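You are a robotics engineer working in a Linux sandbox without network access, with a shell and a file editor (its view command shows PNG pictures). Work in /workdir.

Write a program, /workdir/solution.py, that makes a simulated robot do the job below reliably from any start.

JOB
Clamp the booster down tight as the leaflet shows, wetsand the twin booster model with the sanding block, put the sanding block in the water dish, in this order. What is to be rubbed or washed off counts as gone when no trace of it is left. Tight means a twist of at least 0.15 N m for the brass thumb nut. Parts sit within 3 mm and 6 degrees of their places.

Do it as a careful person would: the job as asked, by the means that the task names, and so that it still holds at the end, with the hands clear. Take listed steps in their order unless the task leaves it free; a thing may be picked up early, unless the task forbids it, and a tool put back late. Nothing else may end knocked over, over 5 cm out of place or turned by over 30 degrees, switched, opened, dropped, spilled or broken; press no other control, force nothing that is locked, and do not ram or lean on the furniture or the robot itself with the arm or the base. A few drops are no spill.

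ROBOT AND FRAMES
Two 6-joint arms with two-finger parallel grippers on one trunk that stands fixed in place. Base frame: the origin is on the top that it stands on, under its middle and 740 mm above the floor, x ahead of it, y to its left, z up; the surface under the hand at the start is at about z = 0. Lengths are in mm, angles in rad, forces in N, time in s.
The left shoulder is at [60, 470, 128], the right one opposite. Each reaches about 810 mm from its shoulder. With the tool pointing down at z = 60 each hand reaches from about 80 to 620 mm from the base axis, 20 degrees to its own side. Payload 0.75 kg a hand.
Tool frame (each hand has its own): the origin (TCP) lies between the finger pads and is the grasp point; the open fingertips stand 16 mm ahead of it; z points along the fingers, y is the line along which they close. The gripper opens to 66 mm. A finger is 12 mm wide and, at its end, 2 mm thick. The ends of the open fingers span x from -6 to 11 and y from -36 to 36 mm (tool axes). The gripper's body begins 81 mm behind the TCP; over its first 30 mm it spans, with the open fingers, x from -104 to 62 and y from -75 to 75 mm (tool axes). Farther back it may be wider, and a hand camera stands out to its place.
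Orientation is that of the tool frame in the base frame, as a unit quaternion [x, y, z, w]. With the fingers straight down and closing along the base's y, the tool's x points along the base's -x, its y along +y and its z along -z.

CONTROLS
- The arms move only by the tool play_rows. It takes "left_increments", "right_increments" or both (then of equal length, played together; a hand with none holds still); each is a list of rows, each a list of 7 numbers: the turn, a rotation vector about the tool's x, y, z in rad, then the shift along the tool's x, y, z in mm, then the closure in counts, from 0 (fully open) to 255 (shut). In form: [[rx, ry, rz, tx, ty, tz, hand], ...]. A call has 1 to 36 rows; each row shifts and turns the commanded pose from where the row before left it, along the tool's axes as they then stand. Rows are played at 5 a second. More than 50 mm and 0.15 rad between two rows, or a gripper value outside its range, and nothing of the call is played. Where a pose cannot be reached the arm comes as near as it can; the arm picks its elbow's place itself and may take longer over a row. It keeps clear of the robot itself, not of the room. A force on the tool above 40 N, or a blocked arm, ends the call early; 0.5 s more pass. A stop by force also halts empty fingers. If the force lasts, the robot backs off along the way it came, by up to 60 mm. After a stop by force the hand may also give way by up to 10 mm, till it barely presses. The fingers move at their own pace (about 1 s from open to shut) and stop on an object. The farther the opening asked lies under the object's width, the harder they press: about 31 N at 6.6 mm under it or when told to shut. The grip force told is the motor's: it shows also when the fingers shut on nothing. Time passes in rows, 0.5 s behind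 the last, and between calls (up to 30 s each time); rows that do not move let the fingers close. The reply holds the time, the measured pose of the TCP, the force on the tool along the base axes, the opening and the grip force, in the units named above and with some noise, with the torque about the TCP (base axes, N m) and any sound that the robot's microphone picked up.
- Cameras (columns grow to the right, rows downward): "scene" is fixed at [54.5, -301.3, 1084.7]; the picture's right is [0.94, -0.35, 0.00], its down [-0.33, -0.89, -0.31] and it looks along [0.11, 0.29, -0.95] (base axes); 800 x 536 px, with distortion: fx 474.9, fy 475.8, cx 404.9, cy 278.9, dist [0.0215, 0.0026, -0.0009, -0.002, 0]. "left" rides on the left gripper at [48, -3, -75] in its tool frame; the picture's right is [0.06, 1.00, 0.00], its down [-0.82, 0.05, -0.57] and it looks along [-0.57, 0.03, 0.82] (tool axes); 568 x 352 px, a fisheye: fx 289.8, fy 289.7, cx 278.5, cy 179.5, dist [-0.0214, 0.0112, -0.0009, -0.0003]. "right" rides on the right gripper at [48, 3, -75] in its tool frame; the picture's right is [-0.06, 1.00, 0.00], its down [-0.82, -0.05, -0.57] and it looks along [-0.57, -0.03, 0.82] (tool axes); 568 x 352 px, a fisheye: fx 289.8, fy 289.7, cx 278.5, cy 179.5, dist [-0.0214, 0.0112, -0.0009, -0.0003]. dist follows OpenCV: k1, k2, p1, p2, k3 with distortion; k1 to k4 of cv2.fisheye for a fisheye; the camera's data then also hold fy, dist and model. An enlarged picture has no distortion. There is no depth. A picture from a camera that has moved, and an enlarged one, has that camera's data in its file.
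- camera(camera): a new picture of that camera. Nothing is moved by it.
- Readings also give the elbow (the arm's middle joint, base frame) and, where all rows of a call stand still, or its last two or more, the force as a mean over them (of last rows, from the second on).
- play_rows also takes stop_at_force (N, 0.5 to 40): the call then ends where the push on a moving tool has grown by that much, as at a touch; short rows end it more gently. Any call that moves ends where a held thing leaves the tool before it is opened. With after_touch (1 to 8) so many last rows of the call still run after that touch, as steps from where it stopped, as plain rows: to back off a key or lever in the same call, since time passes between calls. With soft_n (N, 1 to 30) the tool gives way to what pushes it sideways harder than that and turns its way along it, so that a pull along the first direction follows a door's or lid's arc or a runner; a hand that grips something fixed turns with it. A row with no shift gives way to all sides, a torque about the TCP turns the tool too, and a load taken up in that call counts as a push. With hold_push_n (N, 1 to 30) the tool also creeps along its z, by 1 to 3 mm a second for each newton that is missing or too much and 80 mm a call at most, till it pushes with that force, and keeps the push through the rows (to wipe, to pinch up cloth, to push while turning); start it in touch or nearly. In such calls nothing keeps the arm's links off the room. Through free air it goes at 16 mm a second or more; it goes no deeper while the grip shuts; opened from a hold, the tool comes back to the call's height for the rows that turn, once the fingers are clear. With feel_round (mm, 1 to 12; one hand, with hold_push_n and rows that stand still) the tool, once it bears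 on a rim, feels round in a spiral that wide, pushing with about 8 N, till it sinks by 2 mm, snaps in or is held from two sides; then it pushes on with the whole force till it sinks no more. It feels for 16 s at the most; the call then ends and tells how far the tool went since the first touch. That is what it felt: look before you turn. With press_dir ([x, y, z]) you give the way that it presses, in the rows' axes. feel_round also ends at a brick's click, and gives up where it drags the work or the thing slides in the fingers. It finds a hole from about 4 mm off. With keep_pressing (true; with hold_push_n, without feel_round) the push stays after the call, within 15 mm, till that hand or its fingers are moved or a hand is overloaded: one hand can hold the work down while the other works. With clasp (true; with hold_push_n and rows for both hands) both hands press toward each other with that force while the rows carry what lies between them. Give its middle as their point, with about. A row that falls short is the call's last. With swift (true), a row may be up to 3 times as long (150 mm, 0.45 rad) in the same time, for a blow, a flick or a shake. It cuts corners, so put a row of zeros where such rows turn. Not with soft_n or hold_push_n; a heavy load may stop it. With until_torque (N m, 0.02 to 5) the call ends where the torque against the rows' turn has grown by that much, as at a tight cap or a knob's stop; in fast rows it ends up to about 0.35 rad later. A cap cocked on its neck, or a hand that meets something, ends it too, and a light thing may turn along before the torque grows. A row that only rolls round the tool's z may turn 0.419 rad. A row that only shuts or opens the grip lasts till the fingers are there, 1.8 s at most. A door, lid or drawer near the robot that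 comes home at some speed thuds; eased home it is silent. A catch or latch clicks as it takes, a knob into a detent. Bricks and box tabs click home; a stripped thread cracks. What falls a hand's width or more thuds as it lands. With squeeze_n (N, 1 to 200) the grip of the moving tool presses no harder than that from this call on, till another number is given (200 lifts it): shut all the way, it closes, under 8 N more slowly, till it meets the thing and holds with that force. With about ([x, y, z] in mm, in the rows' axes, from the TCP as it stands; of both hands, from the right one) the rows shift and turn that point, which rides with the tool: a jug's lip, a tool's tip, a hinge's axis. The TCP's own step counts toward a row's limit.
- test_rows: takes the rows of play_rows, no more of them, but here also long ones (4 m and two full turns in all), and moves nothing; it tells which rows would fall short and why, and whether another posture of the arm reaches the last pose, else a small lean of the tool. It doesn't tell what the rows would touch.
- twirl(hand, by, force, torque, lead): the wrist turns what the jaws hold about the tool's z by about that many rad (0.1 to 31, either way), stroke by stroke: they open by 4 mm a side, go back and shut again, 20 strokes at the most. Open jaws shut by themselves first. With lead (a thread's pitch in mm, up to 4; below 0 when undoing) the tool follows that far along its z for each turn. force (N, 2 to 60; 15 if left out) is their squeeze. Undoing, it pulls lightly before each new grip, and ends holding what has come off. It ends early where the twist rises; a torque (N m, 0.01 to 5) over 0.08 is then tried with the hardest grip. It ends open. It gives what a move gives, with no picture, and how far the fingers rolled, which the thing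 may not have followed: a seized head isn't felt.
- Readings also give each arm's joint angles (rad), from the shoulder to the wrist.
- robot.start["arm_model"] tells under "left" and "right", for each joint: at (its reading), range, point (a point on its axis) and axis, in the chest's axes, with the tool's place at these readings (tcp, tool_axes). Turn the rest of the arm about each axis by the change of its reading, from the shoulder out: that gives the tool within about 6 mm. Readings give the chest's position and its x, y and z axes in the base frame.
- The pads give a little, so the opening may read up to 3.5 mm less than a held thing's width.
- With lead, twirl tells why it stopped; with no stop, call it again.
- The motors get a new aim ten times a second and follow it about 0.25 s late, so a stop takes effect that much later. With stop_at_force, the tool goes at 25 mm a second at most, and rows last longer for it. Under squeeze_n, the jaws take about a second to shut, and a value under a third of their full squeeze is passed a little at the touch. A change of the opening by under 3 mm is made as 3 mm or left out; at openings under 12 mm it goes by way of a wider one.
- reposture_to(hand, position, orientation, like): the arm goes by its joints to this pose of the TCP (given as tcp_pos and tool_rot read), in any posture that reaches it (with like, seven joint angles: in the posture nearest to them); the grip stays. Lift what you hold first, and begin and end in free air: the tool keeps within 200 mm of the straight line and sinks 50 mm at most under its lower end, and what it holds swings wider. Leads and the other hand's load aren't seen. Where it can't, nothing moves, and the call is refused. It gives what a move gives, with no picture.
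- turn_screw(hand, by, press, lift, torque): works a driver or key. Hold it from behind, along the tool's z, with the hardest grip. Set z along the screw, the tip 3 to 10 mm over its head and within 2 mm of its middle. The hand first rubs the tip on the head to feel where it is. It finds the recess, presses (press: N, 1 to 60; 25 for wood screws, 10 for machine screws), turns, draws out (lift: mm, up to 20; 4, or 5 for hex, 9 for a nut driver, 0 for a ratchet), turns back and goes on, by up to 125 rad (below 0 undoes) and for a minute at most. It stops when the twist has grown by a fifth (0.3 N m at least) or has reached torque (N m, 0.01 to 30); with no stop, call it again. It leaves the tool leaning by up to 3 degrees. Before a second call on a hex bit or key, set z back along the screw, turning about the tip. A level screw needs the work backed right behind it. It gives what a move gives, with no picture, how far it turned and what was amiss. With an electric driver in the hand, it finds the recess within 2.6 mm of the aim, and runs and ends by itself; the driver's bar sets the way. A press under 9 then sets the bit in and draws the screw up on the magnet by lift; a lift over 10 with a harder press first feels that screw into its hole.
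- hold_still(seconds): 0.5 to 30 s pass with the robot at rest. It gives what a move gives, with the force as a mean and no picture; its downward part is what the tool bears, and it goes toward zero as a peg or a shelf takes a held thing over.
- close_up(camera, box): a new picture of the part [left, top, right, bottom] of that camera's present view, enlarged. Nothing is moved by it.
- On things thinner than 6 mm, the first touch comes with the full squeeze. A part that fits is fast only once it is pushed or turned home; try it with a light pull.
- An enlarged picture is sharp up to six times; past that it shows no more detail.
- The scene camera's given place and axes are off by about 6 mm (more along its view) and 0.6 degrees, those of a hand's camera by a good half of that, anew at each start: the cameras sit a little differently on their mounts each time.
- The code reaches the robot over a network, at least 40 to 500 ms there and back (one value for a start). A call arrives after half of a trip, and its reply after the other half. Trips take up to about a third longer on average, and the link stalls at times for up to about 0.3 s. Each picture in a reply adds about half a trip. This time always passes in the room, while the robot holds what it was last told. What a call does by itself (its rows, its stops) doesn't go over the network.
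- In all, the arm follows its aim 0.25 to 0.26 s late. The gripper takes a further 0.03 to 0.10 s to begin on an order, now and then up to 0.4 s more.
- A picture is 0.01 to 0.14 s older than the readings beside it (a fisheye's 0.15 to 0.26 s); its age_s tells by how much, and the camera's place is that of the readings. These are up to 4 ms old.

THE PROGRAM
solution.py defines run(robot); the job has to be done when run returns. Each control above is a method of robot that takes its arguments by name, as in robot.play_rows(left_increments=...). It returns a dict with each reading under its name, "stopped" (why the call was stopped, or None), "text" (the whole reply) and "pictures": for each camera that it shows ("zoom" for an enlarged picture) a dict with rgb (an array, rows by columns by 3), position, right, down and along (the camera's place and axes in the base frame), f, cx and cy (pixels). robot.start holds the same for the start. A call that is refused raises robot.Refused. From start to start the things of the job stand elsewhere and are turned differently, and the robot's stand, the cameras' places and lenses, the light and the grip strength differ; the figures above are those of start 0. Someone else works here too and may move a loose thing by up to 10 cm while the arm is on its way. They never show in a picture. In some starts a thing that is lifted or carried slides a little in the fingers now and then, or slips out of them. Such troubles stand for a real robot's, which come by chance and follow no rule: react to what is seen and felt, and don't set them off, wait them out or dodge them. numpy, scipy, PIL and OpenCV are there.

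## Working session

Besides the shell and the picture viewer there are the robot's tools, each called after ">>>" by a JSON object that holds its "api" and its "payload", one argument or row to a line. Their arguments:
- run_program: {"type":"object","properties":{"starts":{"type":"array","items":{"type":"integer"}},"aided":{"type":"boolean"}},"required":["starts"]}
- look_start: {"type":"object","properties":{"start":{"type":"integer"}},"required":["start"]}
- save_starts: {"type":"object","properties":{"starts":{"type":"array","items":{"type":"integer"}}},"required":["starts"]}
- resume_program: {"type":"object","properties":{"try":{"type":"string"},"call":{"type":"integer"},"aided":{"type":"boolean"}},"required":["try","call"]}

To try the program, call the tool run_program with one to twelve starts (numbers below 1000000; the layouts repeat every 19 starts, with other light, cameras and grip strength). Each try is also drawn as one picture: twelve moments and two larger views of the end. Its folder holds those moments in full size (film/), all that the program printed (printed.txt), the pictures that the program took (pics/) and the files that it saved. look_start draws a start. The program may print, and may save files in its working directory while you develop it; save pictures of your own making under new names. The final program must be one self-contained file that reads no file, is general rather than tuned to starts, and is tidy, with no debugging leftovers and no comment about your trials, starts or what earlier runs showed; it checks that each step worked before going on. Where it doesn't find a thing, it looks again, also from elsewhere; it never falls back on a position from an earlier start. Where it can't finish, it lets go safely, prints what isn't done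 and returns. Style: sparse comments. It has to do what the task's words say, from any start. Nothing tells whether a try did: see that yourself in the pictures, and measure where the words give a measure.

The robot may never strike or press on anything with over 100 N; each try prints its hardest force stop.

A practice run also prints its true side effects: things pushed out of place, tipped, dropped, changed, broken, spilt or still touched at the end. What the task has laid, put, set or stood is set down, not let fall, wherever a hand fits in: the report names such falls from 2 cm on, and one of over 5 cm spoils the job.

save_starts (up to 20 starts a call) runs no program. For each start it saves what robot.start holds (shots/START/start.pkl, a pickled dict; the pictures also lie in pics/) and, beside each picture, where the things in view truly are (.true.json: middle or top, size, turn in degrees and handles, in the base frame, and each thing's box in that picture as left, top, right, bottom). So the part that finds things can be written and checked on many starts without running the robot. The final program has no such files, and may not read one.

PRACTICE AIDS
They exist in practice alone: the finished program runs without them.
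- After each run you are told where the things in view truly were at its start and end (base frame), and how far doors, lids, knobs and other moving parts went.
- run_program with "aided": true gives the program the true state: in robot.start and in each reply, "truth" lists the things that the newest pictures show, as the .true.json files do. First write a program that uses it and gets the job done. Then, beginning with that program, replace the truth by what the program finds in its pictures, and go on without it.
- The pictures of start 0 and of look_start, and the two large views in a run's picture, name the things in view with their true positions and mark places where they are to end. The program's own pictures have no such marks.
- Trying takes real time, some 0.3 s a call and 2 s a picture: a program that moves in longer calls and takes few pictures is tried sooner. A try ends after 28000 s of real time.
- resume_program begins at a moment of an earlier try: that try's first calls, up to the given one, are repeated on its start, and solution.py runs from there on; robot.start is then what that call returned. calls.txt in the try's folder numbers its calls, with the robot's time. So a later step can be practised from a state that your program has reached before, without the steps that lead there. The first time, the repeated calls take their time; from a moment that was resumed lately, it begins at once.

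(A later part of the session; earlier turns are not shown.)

>>> {"api": "run_program", "payload": {
  "starts": [450,451,452,453,454,455,456,457,458,459,460,461]
}}

```text
start 450: the program ran to its end; ended at 1815 s after 911 calls; force stops 0; side effects: wet block is still touched; picture: runs/066_start450/film.png
truly, at the start (base frame, mm): cradle plate middle [310.0, 0.0, 52.0], turned -90.0 degrees; twin booster model middle [425.0, 250.0, 24.0], turned -90.0 degrees; blue saddle middle [173.0, -108.0, 15.0], turned -101.0 degrees; blue saddle middle [91.0, 170.0, 11.0], turned 87.0 degrees; blue saddle middle [265.0, 274.0, 19.0], turned -90.0 degrees; orange clamp bar middle [137.0, 266.0, 11.0], turned 128.0 degrees; orange clamp bar middle [265.0, 342.0, 19.0], turned 118.0 degrees; brass thumb nut middle [442.0, -109.0, 16.0], turned 141.0 degrees; brass thumb nut middle [400.0, -368.0, 16.0], turned -56.0 degrees; sanding block middle [191.0, 95.0, 18.0], turned -49.0 degrees; wet dish top [238.0, -262.0, 13.0], turned 140.0 degrees; sanding board middle [360.0, 0.0, 4.0], turned -90.0 degrees; water dish middle [238.0, -262.0, 24.0], turned 140.0 degrees; cradle leaflet middle [642.0, 1.0, 133.0], turned -92.0 degrees; folded blue t-shirt middle [387.0, 590.0, 31.0], turned -89.0 degrees; folded blue t-shirt middle [397.0, 594.0, 10.0], turned -91.0 degrees
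truly, at the end (base frame, mm): cradle plate middle [310.0, -1.0, 52.0], turned -90.0 degrees; twin booster model middle [311.0, -1.0, 53.0], turned 90.0 degrees; blue saddle middle [311.0, 0.0, 34.0], turned -90.0 degrees; blue saddle middle [311.0, -95.0, 34.0], turned 90.0 degrees; blue saddle middle [311.0, 93.0, 34.0], turned 90.0 degrees; orange clamp bar middle [311.0, -94.0, 70.0], turned 90.0 degrees; orange clamp bar middle [311.0, 93.0, 70.0], turned 90.0 degrees; brass thumb nut middle [310.0, -95.0, 88.0], turned 148.0 degrees; brass thumb nut middle [311.0, 93.0, 88.0], turned 143.0 degrees; sanding block middle [342.0, 24.0, 153.0], turned -89.0 degrees; sanding board middle [360.0, 0.0, 4.0], turned -90.0 degrees; folded blue t-shirt middle [387.0, 590.0, 31.0], turned -89.0 degrees; folded blue t-shirt middle [397.0, 594.0, 10.0], turned -91.0 degrees; cradle leaflet middle [642.0, 1.0, 133.0], turned -92.0 degrees; water dish middle [238.0, -262.0, 24.0], turned 140.0 degrees
sanding: the right arm does not reach there
sanding: the right arm does not reach there
sanding: the right arm does not reach there
sanding: the right arm does not reach there
sanding: the right arm does not reach there
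sanding: the right arm does not reach there
sanding: the right arm does not reach there
sanding: the right arm does not reach there
sanding: the right arm does not reach there
sanding: the right arm does not reach there
Not done: sanding; putting the block in the dish

start 451: the program ran to its end; ended at 1919 s after 807 calls; force stops 0; side effects: none; picture: runs/066_start451/film.png
truly, at the start (base frame, mm): cradle plate middle [269.0, -61.0, 52.0], turned -149.0 degrees; twin booster model middle [425.0, 200.0, 24.0], turned -90.0 degrees; blue saddle middle [277.0, 109.0, 19.0], turned 90.0 degrees; blue saddle middle [265.0, 174.0, 19.0], turned -89.0 degrees; blue saddle middle [265.0, 224.0, 19.0], turned -90.0 degrees; orange clamp bar middle [122.0, 219.0, 11.0], turned -100.0 degrees; orange clamp bar middle [234.0, 300.0, 19.0], turned -124.0 degrees; brass thumb nut middle [348.0, -215.0, 16.0], turned 173.0 degrees; brass thumb nut middle [400.0, -394.0, 16.0], turned 26.0 degrees; sanding block middle [316.0, -265.0, 20.0], turned 159.0 degrees; wet dish top [216.0, -325.0, 13.0], turned 84.0 degrees; sanding board middle [360.0, -50.0, 4.0], turned -90.0 degrees; water dish middle [216.0, -325.0, 24.0], turned 84.0 degrees; cradle leaflet middle [634.0, -71.0, 133.0], turned -90.0 degrees; folded blue t-shirt middle [387.0, 540.0, 31.0], turned -89.0 degrees
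truly, at the end (base frame, mm): cradle plate middle [268.0, -62.0, 52.0], turned -150.0 degrees; twin booster model middle [268.0, -63.0, 53.0], turned 30.0 degrees; blue saddle middle [268.0, -63.0, 34.0], turned 30.0 degrees; blue saddle middle [187.0, -110.0, 34.0], turned 30.0 degrees; blue saddle middle [349.0, -15.0, 34.0], turned -150.0 degrees; orange clamp bar middle [187.0, -111.0, 70.0], turned -150.0 degrees; orange clamp bar middle [348.0, -15.0, 70.0], turned -149.0 degrees; brass thumb nut middle [187.0, -110.0, 88.0], turned 125.0 degrees; brass thumb nut middle [349.0, -15.0, 88.0], turned -2.0 degrees; sanding block middle [214.0, -325.0, 25.0], turned 12.0 degrees; wet dish top [216.0, -325.0, 13.0], turned 84.0 degrees; folded blue t-shirt middle [387.0, 540.0, 31.0], turned -89.0 degrees; folded blue t-shirt middle [397.0, 544.0, 10.0], turned -91.0 degrees; water dish middle [216.0, -325.0, 24.0], turned 84.0 degrees

start 452: the program ran to its end; ended at 1754 s after 870 calls; force stops 0; side effects: none; picture: runs/066_start452/film.png
truly, at the start (base frame, mm): cradle plate middle [296.0, -70.0, 52.0], turned -90.0 degrees; twin booster model middle [425.0, 200.0, 24.0], turned -90.0 degrees; blue saddle middle [166.0, 77.0, 15.0], turned 72.0 degrees; blue saddle middle [309.0, 207.0, 19.0], turned 169.0 degrees; blue saddle middle [148.0, 229.0, 11.0], turned -95.0 degrees; orange clamp bar middle [213.0, 281.0, 15.0], turned -102.0 degrees; orange clamp bar middle [177.0, 347.0, 11.0], turned 121.0 degrees; brass thumb nut middle [429.0, -29.0, 16.0], turned -1.0 degrees; brass thumb nut middle [438.0, -322.0, 16.0], turned -7.0 degrees; sanding block middle [185.0, -164.0, 17.0], turned -33.0 degrees; wet dish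 top [167.0, -295.0, 10.0], turned 163.0 degrees; sanding board middle [360.0, -50.0, 4.0], turned -90.0 degrees; cradle leaflet middle [643.0, 13.0, 133.0], turned -91.0 degrees; water dish middle [165.0, -295.0, 21.0], turned 163.0 degrees; folded blue t-shirt middle [387.0, 540.0, 31.0], turned -89.0 degrees; folded blue t-shirt middle [397.0, 544.0, 10.0], turned -91.0 degrees
truly, at the end (base frame, mm): cradle plate middle [296.0, -70.0, 52.0], turned -90.0 degrees; twin booster model middle [296.0, -72.0, 53.0], turned 90.0 degrees; blue saddle middle [296.0, -70.0, 34.0], turned 90.0 degrees; blue saddle middle [296.0, -164.0, 34.0], turned -90.0 degrees; blue saddle middle [296.0, 24.0, 34.0], turned 90.0 degrees; orange clamp bar middle [296.0, -164.0, 70.0], turned -90.0 degrees; orange clamp bar middle [295.0, 23.0, 70.0], turned 90.0 degrees; brass thumb nut middle [296.0, -164.0, 88.0], turned -2.0 degrees; brass thumb nut middle [295.0, 24.0, 88.0], turned 36.0 degrees; sanding block middle [165.0, -297.0, 21.0], turned -82.0 degrees; wet dish top [165.0, -295.0, 9.0], turned 163.0 degrees; folded blue t-shirt middle [387.0, 540.0, 31.0], turned -89.0 degrees; folded blue t-shirt middle [397.0, 544.0, 10.0], turned -91.0 degrees; water dish middle [164.0, -295.0, 21.0], turned 163.0 degrees

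start 453: the program ran to its end; ended at 2045 s after 1016 calls; force stops 0; side effects: none; picture: runs/066_start453/film.png
truly, at the start (base frame, mm): cradle plate middle [288.0, -70.0, 51.0], turned 167.0 degrees; twin booster model middle [425.0, 201.0, 24.0], turned -90.0 degrees; blue saddle middle [87.0, 129.0, 11.0], turned -134.0 degrees; blue saddle middle [274.0, 166.0, 19.0], turned 90.0 degrees; blue saddle middle [255.0, 273.0, 19.0], turned 73.0 degrees; orange clamp bar middle [156.0, 203.0, 11.0], turned -86.0 degrees; orange clamp bar middle [281.0, 364.0, 15.0], turned -159.0 degrees; brass thumb nut middle [499.0, -202.0, 16.0], turned 3.0 degrees; brass thumb nut middle [461.0, -361.0, 16.0], turned 179.0 degrees; sanding block middle [177.0, 69.0, 16.0], turned 145.0 degrees; wet dish top [275.0, -359.0, 13.0], turned -90.0 degrees; sanding board middle [360.0, -49.0, 4.0], turned -90.0 degrees; folded blue t-shirt middle [387.0, 540.0, 31.0], turned -89.0 degrees; cradle leaflet middle [640.0, -62.0, 133.0], turned -91.0 degrees; water dish middle [275.0, -359.0, 24.0], turned -90.0 degrees; folded blue t-shirt middle [397.0, 545.0, 10.0], turned -91.0 degrees
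truly, at the end (base frame, mm): cradle plate middle [287.0, -69.0, 51.0], turned 167.0 degrees; twin booster model middle [286.0, -68.0, 52.0], turned 167.0 degrees; blue saddle middle [379.0, -90.0, 34.0], turned 167.0 degrees; blue saddle middle [287.0, -69.0, 33.0], turned 167.0 degrees; blue saddle middle [196.0, -47.0, 32.0], turned -13.0 degrees; orange clamp bar middle [378.0, -91.0, 70.0], turned -13.0 degrees; orange clamp bar middle [195.0, -47.0, 68.0], turned -13.0 degrees; brass thumb nut middle [378.0, -91.0, 88.0], turned 90.0 degrees; brass thumb nut middle [195.0, -48.0, 86.0], turned -83.0 degrees; sanding block middle [274.0, -359.0, 25.0], turned 130.0 degrees; wet dish top [275.0, -359.0, 13.0], turned -90.0 degrees; folded blue t-shirt middle [387.0, 540.0, 31.0], turned -89.0 degrees; water dish middle [275.0, -359.0, 24.0], turned -90.0 degrees; folded blue t-shirt middle [397.0, 545.0, 10.0], turned -91.0 degrees
Not done: specks may be left on the booster

start 454: the program ran to its end; ended at 2011 s after 896 calls; force stops 0; side effects: none; picture: runs/066_start454/film.png
truly, at the start (base frame, mm): cradle plate middle [310.0, -50.0, 52.0], turned -90.0 degrees; twin booster model middle [425.0, 200.0, 24.0], turned -90.0 degrees; blue saddle middle [100.0, 72.0, 11.0], turned 124.0 degrees; blue saddle middle [265.0, 174.0, 19.0], turned -89.0 degrees; blue saddle middle [189.0, 355.0, 11.0], turned -25.0 degrees; orange clamp bar middle [156.0, 193.0, 11.0], turned -48.0 degrees; orange clamp bar middle [296.0, 301.0, 19.0], turned 41.0 degrees; brass thumb nut middle [483.0, -207.0, 16.0], turned -84.0 degrees; brass thumb nut middle [438.0, -385.0, 16.0], turned -176.0 degrees; sanding block middle [269.0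, -257.0, 20.0], turned 106.0 degrees; wet dish top [166.0, -256.0, 10.0], turned 177.0 degrees; sanding board middle [360.0, -50.0, 4.0], turned -90.0 degrees; water dish middle [164.0, -256.0, 21.0], turned 177.0 degrees; folded blue t-shirt middle [387.0, 540.0, 31.0], turned -89.0 degrees; folded blue t-shirt middle [397.0, 544.0, 10.0], turned -91.0 degrees; cradle leaflet middle [641.0, -29.0, 133.0], turned -91.0 degrees
truly, at the end (base frame, mm): cradle plate middle [310.0, -51.0, 52.0], turned -90.0 degrees; twin booster model middle [311.0, -53.0, 53.0], turned 90.0 degrees; blue saddle middle [311.0, -145.0, 34.0], turned 90.0 degrees; blue saddle middle [311.0, -51.0, 34.0], turned -90.0 degrees; blue saddle middle [311.0, 43.0, 34.0], turned 90.0 degrees; orange clamp bar middle [311.0, -145.0, 70.0], turned -90.0 degrees; orange clamp bar middle [310.0, 43.0, 70.0], turned 90.0 degrees; brass thumb nut middle [310.0, -145.0, 88.0], turned -93.0 degrees; brass thumb nut middle [310.0, 43.0, 88.0], turned 54.0 degrees; sanding block middle [161.0, -255.0, 21.0], turned 115.0 degrees; wet dish top [164.0, -256.0, 9.0], turned 177.0 degrees; folded blue t-shirt middle [387.0, 540.0, 31.0], turned -89.0 degrees; folded blue t-shirt middle [397.0, 544.0, 10.0], turned -91.0 degrees; water dish middle [163.0, -256.0, 21.0], turned 177.0 degrees
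fitting a booster: the left arm did not get there (stopped in row 4 (left hand): the held thing left the tool; the commanded pose is now the measured one)

start 455: the program ran to its end; ended at 2197 s after 962 calls; force stops 0; side effects: none; picture: runs/066_start455/film.png
truly, at the start (base frame, mm): cradle plate middle [310.0, -50.0, 52.0], turned -90.0 degrees; twin booster model middle [425.0, 200.0, 24.0], turned -90.0 degrees; blue saddle middle [303.0, 336.0, 19.0], turned -168.0 degrees; blue saddle middle [265.0, 174.0, 19.0], turned -89.0 degrees; blue saddle middle [265.0, 224.0, 19.0], turned -90.0 degrees; orange clamp bar middle [265.0, 274.0, 19.0], turned -90.0 degrees; orange clamp bar middle [171.0, 283.0, 15.0], turned 128.0 degrees; brass thumb nut middle [344.0, -229.0, 16.0], turned 115.0 degrees; brass thumb nut middle [487.0, -332.0, 16.0], turned -100.0 degrees; sanding block middle [269.0, -378.0, 20.0], turned 72.0 degrees; wet dish top [82.0, -163.0, 5.0], turned 21.0 degrees; sanding board middle [360.0, -50.0, 4.0], turned -90.0 degrees; cradle leaflet middle [643.0, 1.0, 133.0], turned -90.0 degrees; water dish middle [82.0, -163.0, 16.0], turned 21.0 degrees; folded blue t-shirt middle [387.0, 540.0, 31.0], turned -89.0 degrees
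truly, at the end (base frame, mm): cradle plate middle [310.0, -49.0, 52.0], turned -90.0 degrees; twin booster model middle [310.0, -51.0, 53.0], turned 90.0 degrees; blue saddle middle [310.0, 44.0, 34.0], turned 90.0 degrees; blue saddle middle [310.0, -49.0, 34.0], turned -90.0 degrees; blue saddle middle [310.0, -144.0, 34.0], turned 90.0 degrees; orange clamp bar middle [310.0, -143.0, 70.0], turned -91.0 degrees; orange clamp bar middle [310.0, 44.0, 70.0], turned 90.0 degrees; brass thumb nut middle [309.0, -143.0, 88.0], turned 87.0 degrees; brass thumb nut middle [310.0, 45.0, 88.0], turned -58.0 degrees; sanding block middle [83.0, -164.0, 17.0], turned 119.0 degrees; wet dish top [82.0, -163.0, 5.0], turned 21.0 degrees; folded blue t-shirt middle [387.0, 540.0, 31.0], turned -89.0 degrees; folded blue t-shirt middle [397.0, 544.0, 10.0], turned -91.0 degrees; water dish middle [82.0, -163.0, 16.0], turned 21.0 degrees
fitting a saddle: the saddle is not where it was seen
fitting a bar: the fingers met something beside the bar

start 456: the program ran to its end; ended at 1942 s after 923 calls; force stops 0; side effects: none; picture: runs/066_start456/film.png
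truly, at the start (base frame, mm): cradle plate middle [321.0, -135.0, 52.0], turned 0.0 degrees; twin booster model middle [428.0, 178.0, 24.0], turned -90.0 degrees; blue saddle middle [311.0, 134.0, 19.0], turned -153.0 degrees; blue saddle middle [101.0, 61.0, 11.0], turned -155.0 degrees; blue saddle middle [78.0, 324.0, 11.0], turned 179.0 degrees; orange clamp bar middle [63.0, 177.0, 11.0], turned -20.0 degrees; orange clamp bar middle [255.0, 324.0, 15.0], turned 60.0 degrees; brass thumb nut middle [460.0, -252.0, 16.0], turned -102.0 degrees; brass thumb nut middle [448.0, -316.0, 16.0], turned 110.0 degrees; sanding block middle [307.0, -284.0, 20.0], turned 13.0 degrees; wet dish top [277.0, -382.0, 13.0], turned -90.0 degrees; sanding board middle [362.0, -72.0, 4.0], turned -90.0 degrees; cradle leaflet middle [635.0, -50.0, 133.0], turned -90.0 degrees; water dish middle [277.0, -382.0, 24.0], turned -90.0 degrees; folded blue t-shirt middle [387.0, 540.0, 31.0], turned -89.0 degrees
truly, at the end (base frame, mm): cradle plate middle [321.0, -135.0, 52.0], turned 0.0 degrees; twin booster model middle [320.0, -134.0, 53.0], turned 0.0 degrees; blue saddle middle [321.0, -134.0, 34.0], turned -180.0 degrees; blue saddle middle [227.0, -134.0, 34.0], turned -180.0 degrees; blue saddle middle [415.0, -134.0, 34.0], turned 0.0 degrees; orange clamp bar middle [227.0, -135.0, 70.0], turned -1.0 degrees; orange clamp bar middle [415.0, -134.0, 70.0], turned 0.0 degrees; brass thumb nut middle [227.0, -134.0, 88.0], turned 158.0 degrees; brass thumb nut middle [415.0, -135.0, 88.0], turned 41.0 degrees; sanding block middle [277.0, -380.0, 25.0], turned 160.0 degrees; wet dish top [277.0, -382.0, 13.0], turned -90.0 degrees; water dish middle [277.0, -382.0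, 24.0], turned -90.0 degrees; folded blue t-shirt middle [387.0, 540.0, 31.0], turned -89.0 degrees; folded blue t-shirt middle [397.0, 544.0, 10.0], turned -91.0 degrees; sanding board middle [362.0, -72.0, 4.0], turned -90.0 degrees
fitting a saddle: the saddle is not where it was seen

start 457: the program ran to its end; ended at 2185 s after 977 calls; force stops 0; side effects: none; picture: runs/066_start457/film.png
truly, at the start (base frame, mm): cradle plate middle [275.0, -152.0, 51.0], turned 1.0 degrees; twin booster model middle [425.0, 200.0, 24.0], turned -90.0 degrees; blue saddle middle [242.0, 98.0, 19.0], turned -46.0 degrees; blue saddle middle [265.0, 174.0, 19.0], turned -89.0 degrees; blue saddle middle [272.0, 239.0, 19.0], turned -153.0 degrees; orange clamp bar middle [155.0, 215.0, 11.0], turned -32.0 degrees; orange clamp bar middle [243.0, 351.0, 15.0], turned 36.0 degrees; brass thumb nut middle [487.0, 4.0, 16.0], turned -114.0 degrees; brass thumb nut middle [425.0, -386.0, 16.0], turned -151.0 degrees; sanding block middle [120.0, -261.0, 12.0], turned 139.0 degrees; wet dish top [260.0, -376.0, 13.0], turned -22.0 degrees; sanding board middle [360.0, -50.0, 4.0], turned -90.0 degrees; cradle leaflet middle [635.0, -50.0, 133.0], turned -90.0 degrees; water dish middle [260.0, -376.0, 24.0], turned -22.0 degrees
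truly, at the end (base frame, mm): cradle plate middle [273.0, -152.0, 51.0], turned 1.0 degrees; twin booster model middle [272.0, -153.0, 52.0], turned -179.0 degrees; blue saddle middle [273.0, -153.0, 33.0], turned -179.0 degrees; blue saddle middle [179.0, -154.0, 32.0], turned -179.0 degrees; blue saddle middle [367.0, -151.0, 34.0], turned -179.0 degrees; orange clamp bar middle [179.0, -154.0, 68.0], turned 0.0 degrees; orange clamp bar middle [366.0, -151.0, 70.0], turned 0.0 degrees; brass thumb nut middle [179.0, -153.0, 86.0], turned 154.0 degrees; brass thumb nut middle [367.0, -151.0, 88.0], turned 125.0 degrees; sanding block middle [257.0, -375.0, 25.0], turned 151.0 degrees; wet dish top [260.0, -376.0, 13.0], turned -22.0 degrees; water dish middle [260.0, -376.0, 24.0], turned -22.0 degrees; folded blue t-shirt middle [387.0, 540.0, 31.0], turned -89.0 degrees; folded blue t-shirt middle [397.0, 545.0, 10.0], turned -91.0 degrees

start 458: the program ran to its end; ended at 1922 s after 947 calls; force stops 0; side effects: none; picture: runs/066_start458/film.png
truly, at the start (base frame, mm): cradle plate middle [260.0, 0.0, 52.0], turned -90.0 degrees; twin booster model middle [375.0, 250.0, 24.0], turned -90.0 degrees; blue saddle middle [135.0, 103.0, 16.0], turned 141.0 degrees; blue saddle middle [71.0, -88.0, 11.0], turned -15.0 degrees; blue saddle middle [137.0, 244.0, 16.0], turned -33.0 degrees; orange clamp bar middle [71.0, 233.0, 11.0], turned 0.0 degrees; orange clamp bar middle [233.0, 419.0, 7.0], turned 81.0 degrees; brass thumb nut middle [407.0, 19.0, 16.0], turned -140.0 degrees; brass thumb nut middle [357.0, -373.0, 16.0], turned 31.0 degrees; sanding block middle [126.0, -190.0, 16.0], turned 165.0 degrees; wet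 dish top [196.0, -303.0, 13.0], turned -177.0 degrees; sanding board middle [310.0, 0.0, 4.0], turned -90.0 degrees; cradle leaflet middle [586.0, -104.0, 133.0], turned -90.0 degrees; water dish middle [196.0, -303.0, 24.0], turned -177.0 degrees; folded blue t-shirt middle [337.0, 590.0, 31.0], turned -89.0 degrees; folded blue t-shirt middle [347.0, 594.0, 10.0], turned -91.0 degrees
truly, at the end (base frame, mm): cradle plate middle [260.0, 0.0, 52.0], turned -90.0 degrees; twin booster model middle [260.0, -1.0, 53.0], turned 90.0 degrees; blue saddle middle [260.0, -1.0, 34.0], turned 90.0 degrees; blue saddle middle [260.0, -95.0, 34.0], turned 90.0 degrees; blue saddle middle [260.0, 93.0, 34.0], turned 90.0 degrees; orange clamp bar middle [259.0, -94.0, 70.0], turned -90.0 degrees; orange clamp bar middle [259.0, 93.0, 70.0], turned 90.0 degrees; brass thumb nut middle [259.0, -94.0, 88.0], turned -159.0 degrees; brass thumb nut middle [260.0, 94.0, 88.0], turned 73.0 degrees; sanding block middle [194.0, -305.0, 25.0], turned 73.0 degrees; wet dish top [196.0, -303.0, 13.0], turned -177.0 degrees; folded blue t-shirt middle [337.0, 590.0, 31.0], turned -89.0 degrees; folded blue t-shirt middle [347.0, 594.0, 10.0], turned -91.0 degrees; water dish middle [196.0, -303.0, 24.0], turned -177.0 degrees
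fitting a bar: the left arm cannot go straight there

start 459: the program ran to its end; ended at 1871 s after 875 calls; force stops 0; side effects: none; picture: runs/066_start459/film.png
truly, at the start (base frame, mm): cradle plate middle [313.0, -120.0, 52.0], turned -172.0 degrees; twin booster model middle [425.0, 100.0, 24.0], turned -90.0 degrees; blue saddle middle [321.0, 40.0, 19.0], turned -99.0 degrees; blue saddle middle [265.0, 74.0, 19.0], turned -89.0 degrees; blue saddle middle [113.0, 125.0, 11.0], turned 101.0 degrees; orange clamp bar middle [265.0, 174.0, 19.0], turned -90.0 degrees; orange clamp bar middle [265.0, 224.0, 19.0], turned -91.0 degrees; brass thumb nut middle [508.0, -148.0, 16.0], turned 119.0 degrees; brass thumb nut middle [474.0, -474.0, 16.0], turned -113.0 degrees; sanding block middle [182.0, -282.0, 17.0], turned 65.0 degrees; wet dish top [284.0, -408.0, 13.0], turned -135.0 degrees; sanding board middle [360.0, -150.0, 4.0], turned -90.0 degrees; water dish middle [284.0, -408.0, 24.0], turned -135.0 degrees; cradle leaflet middle [635.0, -150.0, 133.0], turned -90.0 degrees; folded blue t-shirt middle [387.0, 440.0, 31.0], turned -89.0 degrees; folded blue t-shirt middle [397.0, 445.0, 10.0], turned -91.0 degrees
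truly, at the end (base frame, mm): cradle plate middle [312.0, -121.0, 52.0], turned -172.0 degrees; twin booster model middle [312.0, -121.0, 53.0], turned 8.0 degrees; blue saddle middle [312.0, -121.0, 34.0], turned 8.0 degrees; blue saddle middle [219.0, -134.0, 34.0], turned -172.0 degrees; blue saddle middle [405.0, -108.0, 34.0], turned 8.0 degrees; orange clamp bar middle [219.0, -135.0, 70.0], turned -172.0 degrees; orange clamp bar middle [405.0, -108.0, 70.0], turned -172.0 degrees; brass thumb nut middle [219.0, -134.0, 88.0], turned -8.0 degrees; brass thumb nut middle [406.0, -108.0, 88.0], turned -132.0 degrees; sanding block middle [282.0, -408.0, 25.0], turned -30.0 degrees; wet dish top [284.0, -408.0, 13.0], turned -135.0 degrees; water dish middle [284.0, -408.0, 24.0], turned -135.0 degrees; folded blue t-shirt middle [387.0, 440.0, 31.0], turned -89.0 degrees; folded blue t-shirt middle [397.0, 445.0, 10.0], turned -91.0 degrees; sanding board middle [360.0, -150.0, 4.0], turned -90.0 degrees

start 460: the program ran to its end; ended at 2156 s after 885 calls; force stops 0; side effects: none; picture: runs/066_start460/film.png
truly, at the start (base frame, mm): cradle plate middle [250.0, -13.0, 52.0], turned -157.0 degrees; twin booster model middle [375.0, 250.0, 24.0], turned -90.0 degrees; blue saddle middle [61.0, 147.0, 11.0], turned 140.0 degrees; blue saddle middle [252.0, 161.0, 19.0], turned 83.0 degrees; blue saddle middle [215.0, 274.0, 19.0], turned -90.0 degrees; orange clamp bar middle [244.0, 327.0, 19.0], turned -113.0 degrees; orange clamp bar middle [195.0, 383.0, 19.0], turned 82.0 degrees; brass thumb nut middle [429.0, -70.0, 16.0], turned 28.0 degrees; brass thumb nut middle [418.0, -313.0, 16.0], turned 33.0 degrees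; sanding block middle [137.0, -207.0, 17.0], turned -73.0 degrees; wet dish top [211.0, -312.0, 13.0], turned -15.0 degrees; water dish middle [211.0, -312.0, 24.0], turned -15.0 degrees; folded blue t-shirt middle [337.0, 590.0, 31.0], turned -89.0 degrees; sanding board middle [310.0, 0.0, 4.0], turned -90.0 degrees; folded blue t-shirt middle [347.0, 594.0, 10.0], turned -91.0 degrees
truly, at the end (base frame, mm): cradle plate middle [250.0, -13.0, 52.0], turned -157.0 degrees; twin booster model middle [250.0, -13.0, 53.0], turned -157.0 degrees; blue saddle middle [164.0, -51.0, 34.0], turned 23.0 degrees; blue saddle middle [250.0, -14.0, 34.0], turned 23.0 degrees; blue saddle middle [336.0, 24.0, 34.0], turned -157.0 degrees; orange clamp bar middle [164.0, -51.0, 70.0], turned -157.0 degrees; orange clamp bar middle [336.0, 24.0, 70.0], turned 23.0 degrees; brass thumb nut middle [163.0, -50.0, 88.0], turned -57.0 degrees; brass thumb nut middle [336.0, 24.0, 88.0], turned -8.0 degrees; sanding block middle [211.0, -311.0, 25.0], turned -1.0 degrees; wet dish top [211.0, -312.0, 13.0], turned -15.0 degrees; folded blue t-shirt middle [337.0, 590.0, 31.0], turned -89.0 degrees; folded blue t-shirt middle [347.0, 594.0, 10.0], turned -91.0 degrees; water dish middle [211.0, -312.0, 24.0], turned -15.0 degrees
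fitting a saddle: the saddle is not where it was seen
fitting a nut: the right arm did not get there (stopped in row 1 (right hand): the held thing left the tool; the commanded pose is now the measured one)

start 461: the program ran to its end; ended at 1749 s after 835 calls; force stops 0; side effects: none; picture: runs/066_start461/film.png
truly, at the start (base frame, mm): cradle plate middle [294.0, -62.0, 52.0], turned -90.0 degrees; twin booster model middle [411.0, 187.0, 24.0], turned -90.0 degrees; blue saddle middle [218.0, 162.0, 19.0], turned 87.0 degrees; blue saddle middle [190.0, 53.0, 19.0], turned 48.0 degrees; blue saddle middle [267.0, 256.0, 19.0], turned -129.0 degrees; orange clamp bar middle [168.0, 248.0, 15.0], turned 97.0 degrees; orange clamp bar middle [64.0, 246.0, 11.0], turned 75.0 degrees; brass thumb nut middle [423.0, -181.0, 16.0], turned -106.0 degrees; brass thumb nut middle [406.0, -423.0, 16.0], turned -50.0 degrees; sanding block middle [236.0, -361.0, 20.0], turned -17.0 degrees; wet dish top [125.0, -276.0, 5.0], turned -29.0 degrees; sanding board middle [344.0, -62.0, 4.0], turned -90.0 degrees; cradle leaflet middle [636.0, -97.0, 133.0], turned -93.0 degrees; water dish middle [125.0, -276.0, 16.0], turned -29.0 degrees; folded blue t-shirt middle [387.0, 540.0, 31.0], turned -89.0 degrees
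truly, at the end (base frame, mm): cradle plate middle [294.0, -62.0, 52.0], turned -90.0 degrees; twin booster model middle [294.0, -63.0, 53.0], turned 90.0 degrees; blue saddle middle [293.0, -157.0, 34.0], turned 90.0 degrees; blue saddle middle [294.0, -63.0, 34.0], turned 90.0 degrees; blue saddle middle [295.0, 31.0, 34.0], turned 90.0 degrees; orange clamp bar middle [293.0, -156.0, 70.0], turned -90.0 degrees; orange clamp bar middle [294.0, 31.0, 70.0], turned 89.0 degrees; brass thumb nut middle [293.0, -156.0, 88.0], turned -120.0 degrees; brass thumb nut middle [294.0, 32.0, 88.0], turned -10.0 degrees; sanding block middle [127.0, -278.0, 17.0], turned -80.0 degrees; wet dish top [125.0, -276.0, 5.0], turned -29.0 degrees; folded blue t-shirt middle [387.0, 540.0, 31.0], turned -89.0 degrees; folded blue t-shirt middle [397.0, 545.0, 10.0], turned -91.0 degrees; water dish middle [125.0, -276.0, 16.0], turned -29.0 degrees
```

```bash
cd /workdir; cat src/k_sanding.py src/e_kin.py; tail -90 runs/066_start450/calls.txt | cut -c1-150
```

```text
# ---------------------------------------------------------------- wet sanding

ZONES = [(y, ends) for y in (TUBE_Y, -TUBE_Y) for ends in ((-40, -8), (22, 44))]
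LIGHT_PUSH = 3.7
RUBBING = 3600.0  # push times way for each zone, in N mm


def grain(view, booster):
    """The fine pattern on top of both tubes, unrolled at 3 px a mm, without their seams and the edges of shadows."""
    strips, seen = unrolled(view, tube_tops(booster, np.arange(-65 * 3, 73 * 3) / 3, np.arange(-30, 31) / 3 / TUBE_R))
    for strip, mask in zip(strips, seen):
        coarse = cv2.GaussianBlur(strip, (0, 0), 4.5)
        shadows = np.hypot(*np.gradient(coarse - np.median(coarse, axis=1, keepdims=True))) > 0.012
        strip[:] = cv2.GaussianBlur(strip, (0, 0), 0.9) - coarse
        strip -= cv2.blur(strip, (36, 1))
        seams = strip[9:-9].mean(0)
        strip[:] = (strip - seams) * mask * ~ndimage.binary_dilation(shadows | (np.abs(seams) > 0.02), iterations=6)
    return strips.astype(np.float32)


def traces(before, after):
    """For five stretches of each tube, the share of its first specks that is still there."""
    found, full = np.zeros((2, 2, 5))
    for tube, k in np.ndindex(full.shape):
        first, second = before[:, tube, 9:-9, 12 + 78 * k:90 + 78 * k]
        match = cv2.matchTemplate(after[:, tube, :, 78 * k:102 + 78 * k].mean(0), (first + second) / 2, cv2.TM_CCORR)
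        found[tube, k], full[tube, k] = match.max(), (first * second).sum()
    dbg('specks', full.round(2).tolist())  #dbg
    return found / np.maximum(full, 0.4 * np.abs(full).mean() + 1e-6)


class Sander(Job):
    def __init__(self, robot):
        super().__init__(robot)
        self.specks, self.due, self.rounds = None, dict.fromkeys(ZONES, RUBBING), 0
        self.vantage, self.facing, self.touch_height = None, np.eye(4), 4.0

    def square_view(self, booster):
        """The hand that can look most squarely down on the tubes, and its pose for that."""
        tops = tube_tops(booster.T, np.linspace(-62, 70, 5), [0]).reshape(-1, 3)

        def squareness(way):
            lens = way[0].lens_at(way[1])
            return (unit(lens.T[:3, 3] - tops)[:, 2] * lens.inside(lens.pixels(tops), 25) * ~lens.hidden(tops)).min()

        spots = [pose(booster.centre * [1, 1, 0], rot(EZ * bearing * DEG)) @ pose((-back, 0, height), DOWN)
                 for bearing, back, height in itertools.product(range(0, 360, 15), range(-10, 200, 30), (150, 190))]
        ways = [(hand, T) for hand in self.hands for T in spots if hand.joints(T, 15, 0.2) is not None]
        return next(way for way in sorted(ways, key=squareness)[::-1] if self.world.clearance(way[1], FULL_OPENING) > 15)

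    def photograph(self):
        """Two pictures of the tubes' grain, each time from the same place."""
        booster = self.world.all("booster")[0]
        for hand in self.hands:
            hand.open(FULL_OPENING)
        hand, goal = self.vantage = self.vantage or self.square_view(booster)
        self.travel(self.use(hand), goal)
        fit = self.find(hand.look(booster.outline(4)), booster)
        if fit.score < 0.35:
            raise Mishap("the booster is not where it was seen")
        views = [hand.look(tube_tops(fit.T, (-68, 76), (-1, 1)).reshape(-1, 3)) for _ in range(2)]
        dbg_snap(views, booster.T, fit.T); dbg('photo', hand.side)  #dbg
        return np.array([grain(view, fit.T) for view in views])

    def on_tube(self, x, y, height=0.0):
        """The block's pose on a tube, a little to the outside to clear the struts between them."""
        return self.world.all("booster")[0].T @ shift(x, y + 2 * np.sign(y), 2 * TUBE_R + height)

    def take_block(self):
        block = self.world.all("block")[0]
        for hand in self.hands:
            if hand.load is block:
                self.check_hold(hand)
                if hand.slid < 6:
                    return hand
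                self.put_aside(hand)
        facings, poses = [np.eye(4), HALF_TURN], [self.on_tube(x, y) for y, ends in ZONES for x in ends]
        poses.append(pose(self.world.all("dish")[0].T[:3, 3] + 45 * EZ, poses[0][:3, :3]))
        hand, i = self.fetch(block, [[T @ facing for T in poses] for facing in facings], 30)
        self.facing = facings[i]
        return hand

    def in_dish(self, hand):
        """The block's pose on the dish's floor that suits the wrist best."""
        floor = self.world.all("dish")[0].T @ shift(z=DISH_FLOOR)
        poses = [floor @ turn(EZ, a * DEG) for a in range(0, 360, 10)]
        joints = [hand.joints(moved(T @ inv(hand.hold), 70 * EZ), 7, 0.2) for T in poses]
        ways = [(abs(q[5] - hand.q[5]), T) for q, T in zip(joints, poses) if q is not None]
        if not ways:
            raise Mishap(f"the {hand.side} arm does not reach the dish")
        return min(ways, key=lambda item: item[0])[1]

    def over_dish(self, hand):
        dish = self.world.all("dish")[0]
        self.travel(self.use(hand), moved(self.in_dish(hand) @ inv(hand.hold), 70 * EZ))
        view = hand.look(np.vstack([dish.outline(dish.doubt), apply(hand.T @ hand.hold, hand.load.shape.points)]))
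        self.check_hold(hand, view)
        self.observe(hand, dish, view)
        goal = self.in_dish(hand)
        hand.move(moved(goal @ inv(hand.hold), 40 * EZ), 10)
        return goal

    def dip(self, hand):
        goal = self.over_dish(hand) @ inv(hand.hold)
        hand.move(moved(goal, 3 * EZ), 8)
        self.robot.hold_still(seconds=1)
        hand.move(moved(goal, 45 * EZ), 8)

    def rub(self, hand, zone):
        """Short strokes, their height steered by how much more the tool bears than on the same stroke in free air."""
        (y, ends), push, due = zone, LIGHT_PUSH, self.due[zone]

        def tool(x, aside=0.0, height=0.0):
            return self.on_tube(x, y + aside, height) @ self.facing @ inv(hand.hold)

        self.travel(hand, tool(np.mean(ends), height=45))
        self.sight(hand, np.eye(4))
        if hand.slid > 10:
            raise Mishap("the block has slid in the fingers")
        inward = unit((hand.chain.shoulder - hand.T[:3, 3]) * [1, 1, 0]) @ self.on_tube(0, 0)[:3, :3]
        # The slant keeps shoulder and elbow sliding, so that their friction is the same on each stroke.
        track = np.linspace(*(ends if inward[0] > 0 else ends[::-1]), 6), np.linspace(-4, 4, 6) * inward[1]
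        poses = [tool(*spot) for spot in zip(*track)]
        # Pushed away from the shoulder, the block tends to dig in.
        strokes, pushes, gains = (poses, poses[::-1]), (push, push - 1), (0.4, 0.2)
        clear = (self.touch_height + 5) * EZ
        hand.move(moved(poses[0], clear + 2 * EZ), 7)
        leads, idle, bears = np.tile(clear + EZ, (2, 1)), np.zeros(2), np.zeros(2)
        for number in range(100):
            way = number % 2
            order = [way, 1 - way, way] if due - self.due[zone] > 500 and bears.max() < push + 2 else [way]
            force = hand.stroke([(strokes[k], leads[k]) for k in order])[2]
            miss = offset(strokes[way][-1], hand.T)[:3]
            if number < 6:
                leads[way] += 0.7 * (miss + clear)
                idle[way] = force if number < 4 else (force + idle[way]) / 2
                continue
            bears[way] = force - idle[way]
            leads[way, :2] = np.clip(leads[way, :2] + 0.4 * miss[:2], -12, 12)
            if bears.max() < 1:
                leads[:, 2] -= 0.6
            else:
                leads[way, 2] += np.clip(gains[way] * (bears[way] - pushes[way]), -1, 3)
                self.due[zone] -= np.clip(bears[order], 0, push).sum() * np.ptp(ends)
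            dbg('rub', number, len(order), 'bears %.1f' % bears[way], 'miss', miss, 'lead', leads[way], round(self.due[zone]))  #dbg
            if miss[2] > 8 or self.due[zone] <= 0:
                break
        hand.move(moved(hand.T, 25 * EZ), 8, free=False)
        if self.due[zone] > 0:
            self.touch_height = 4.0
            raise Mishap("the block does not bear on the tube")
        self.touch_height = max(-miss[2], 0)

    def sand(self):
        """Too much rubbing wears through the primer, so only stretches with specks left get a little more."""
        if self.specks is None:
            self.specks = self.photograph()
        while self.rounds < 3:
            for zone in ZONES:
                if self.due[zone] > 0:
                    hand = self.take_block()
                    self.dip(hand)
                    self.rub(hand, zone)
                    checkpoint(self, 'zone')  #dbg
            self.leave_block()
            left = traces(self.specks, self.photograph())
            dbg('traces', (100 * left).round().tolist())  #dbg
            specked = left[:, [[0, 1, 2], [2, 3, 4]]].max(-1).ravel() > 0.45
            if not specked.any():
                return
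            self.due, self.rounds = dict(zip(ZONES, specked * RUBBING / 4)), self.rounds + 1
        print("Not done: specks may be left on the booster")

    def block_in_dish(self):
        block, dish = self.world.all("block")[0], self.world.all("dish")[0]
        return norm((block.centre - dish.centre)[:2]) < 28

    def leave_block(self):
        if any(hand.load for hand in self.hands) or not self.block_in_dish():
            hand = self.take_block()
            block, goal = hand.load, self.over_dish(hand)
            hand.move(moved(goal @ inv(hand.hold), 6 * EZ), 6)
            hand.press(2, 10)
            dbg('in dish, above by', self.height_over(hand, goal))  #dbg
            self.release(hand, 60)
            self.observe(hand, block)
        if not self.block_in_dish():
            raise Mishap("the block is not in the dish")


# ---------------------------------------------------------------- arm geometry

JOINTS = [0, 1, 3, 4, 5, 6]
DOWN = np.diag([-1.0, 1.0, -1.0])


def screw(axis, point, angle):
    K = np.array([[0, -axis[2], axis[1]], [axis[2], 0, -axis[0]], [-axis[1], axis[0], 0]])
    R = np.eye(3) + np.sin(angle) * K + (1 - np.cos(angle)) * K @ K
    return pose(point - R @ point, R)


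def angle_about(axis, a, b):
    a, b = a - axis * (axis @ a), b - axis * (axis @ b)
    return np.arctan2(axis @ np.cross(a, b), a @ b)


class Chain:
    """Six joints: a turntable, two parallel hinges and a ball wrist."""

    def __init__(self, model, chest):
        self.range = np.array(model["range"], float)[JOINTS]
        self.axes = unit(np.array(model["axis"], float)[JOINTS]) @ chest[:3, :3].T
        self.points = apply(chest, np.array(model["point"], float)[JOINTS])
        u, _, vt = np.linalg.svd(np.array(model["tool_axes"], float).T)
        self.tool = chest @ pose(model["tcp"], u @ vt)
        links = self.links(-np.array(model["at"], float)[JOINTS])
        self.axes = np.array([T[:3, :3] @ a for T, a in zip(links, self.axes)])
        self.points = np.array([apply(T, p) for T, p in zip(links, self.points)])
        self.tool = links[-1] @ self.tool
        self.shoulder, self.wrist = self.points[1], apply(inv(self.tool), self.points[4])
        self.upper, self.fore = self.points[2] - self.points[1], self.points[4] - self.points[2]
        self.span = norm(self.upper) + norm(self.fore)

    def links(self, q):
        return list(itertools.accumulate(map(screw, self.axes, self.points, q), np.matmul))

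    def forward(self, q):
        return self.links(q)[-1] @ self.tool

    def jacobian(self, q):
        links = self.links(q)
        tip = (links[-1] @ self.tool)[:3, 3]
        axes = np.array([T[:3, :3] @ a for T, a in zip(links, self.axes)])
        points = np.array([apply(T, p) for T, p in zip(links, self.points)])
        return np.vstack([np.cross(axes, tip - points).T, axes.T])

    def slack(self, T):
        """How much farther the wrist could be stretched out, in mm."""
        return self.span - norm(apply(T, self.wrist) - self.shoulder)

    def refine(self, q, T):
        """The joint angles next to q that give the pose T."""
        weights = np.array([1, 1, 1, 200, 200, 200])
        for _ in range(2):
            J = self.jacobian(q) * weights[:, None]
            q = q + np.linalg.solve(J.T @ J + 10 * np.eye(6), J.T @ (offset(T, self.forward(q)) * weights))
        return q

    def inverse(self, T):
        """Joint angles with the elbow up and the wrist bent down, for a pose within reach."""
        a, w = self.axes, apply(T, self.wrist) - self.shoulder
        q = np.zeros(6)
        q[0] = angle_about(a[0], EX, w)
        w = screw(a[0], np.zeros(3), -q[0])[:3, :3] @ w
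        bend = (w @ w - self.upper @ self.upper - self.fore @ self.fore) / (2 * norm(self.upper) * norm(self.fore))
        q[2] = np.arccos(np.clip(bend, -1, 1)) * np.sign(a[2][1]) - angle_about(a[2], self.upper, self.fore)
        q[1] = angle_about(a[1], self.upper + screw(a[2], np.zeros(3), q[2])[:3, :3] @ self.fore, w)
        R = self.links(q[:3])[-1][:3, :3].T @ T[:3, :3] @ self.tool[:3, :3].T
        spin = R @ a[5]
        q[4] = np.arccos(np.clip(spin @ a[5], -1, 1))
        q[3] = angle_about(a[3], screw(a[4], np.zeros(3), q[4])[:3, :3] @ a[5], spin)
        rest = (screw(a[3], np.zeros(3), q[3]) @ screw(a[4], np.zeros(3), q[4]))[:3, :3].T @ R
        q[5] = angle_about(a[5], a[4], rest @ a[4])
        return q
822 1608.8 s play_rows
823 1611.4 s play_rows
824 1614.0 s play_rows
825 1616.6 s play_rows
826 1619.2 s play_rows
827 1621.8 s play_rows
828 1624.4 s play_rows
829 1627.0 s play_rows
830 1629.6 s play_rows
831 1632.2 s play_rows
832 1634.8 s play_rows
833 1637.4 s play_rows
834 1640.0 s play_rows
835 1642.6 s play_rows
836 1645.2 s play_rows
837 1647.8 s play_rows
838 1650.3 s play_rows
839 1652.9 s play_rows
840 1655.5 s play_rows
841 1658.1 s play_rows
842 1660.7 s play_rows
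843 1663.3 s play_rows
844 1665.9 s play_rows
845 1668.5 s play_rows
846 1671.1 s play_rows
847 1673.7 s play_rows
848 1679.0 s play_rows
849 1684.4 s play_rows
850 1689.8 s play_rows
851 1695.3 s play_rows
852 1700.7 s play_rows
853 1706.0 s play_rows
854 1711.5 s play_rows
855 1716.8 s play_rows
856 1722.2 s play_rows
857 1727.6 s play_rows
858 1733.0 s play_rows
859 1738.4 s play_rows
860 1743.8 s play_rows
861 1749.2 s play_rows
862 1754.6 s play_rows
863 1760.0 s play_rows
864 1765.5 s play_rows
865 1770.9 s play_rows
866 1772.5 s play_rows
867 1772.5 s close_up
868 1773.7 s play_rows
869 1774.7 s play_rows
870 1775.5 s play_rows
871 1777.0 s play_rows
872 1778.0 s play_rows
873 1779.0 s play_rows
874 1779.8 s play_rows
875 1780.8 s play_rows
876 1781.8 s play_rows
877 1782.8 s play_rows
878 1783.6 s play_rows
879 1784.6 s play_rows
880 1785.6 s play_rows
881 1786.6 s play_rows
882 1787.4 s play_rows
883 1788.4 s play_rows
884 1789.4 s play_rows
885 1790.4 s play_rows
886 1791.1 s play_rows
887 1792.1 s play_rows
888 1793.2 s play_rows
889 1794.1 s play_rows
890 1794.9 s play_rows
891 1795.9 s play_rows
892 1796.9 s play_rows
893 1797.9 s play_rows
894 1798.6 s play_rows
895 1799.6 s play_rows
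896 1800.6 s play_rows
897 1801.6 s play_rows
898 1802.4 s play_rows
899 1803.4 s play_rows
900 1804.4 s play_rows
901 1805.4 s play_rows
902 1806.2 s play_rows
903 1807.1 s play_rows
904 1808.1 s play_rows
905 1809.1 s play_rows
906 1809.9 s play_rows
907 1810.9 s play_rows
908 1811.9 s play_rows
909 1812.9 s play_rows
910 1813.6 s play_rows
911 1814.9 s play_rows
```

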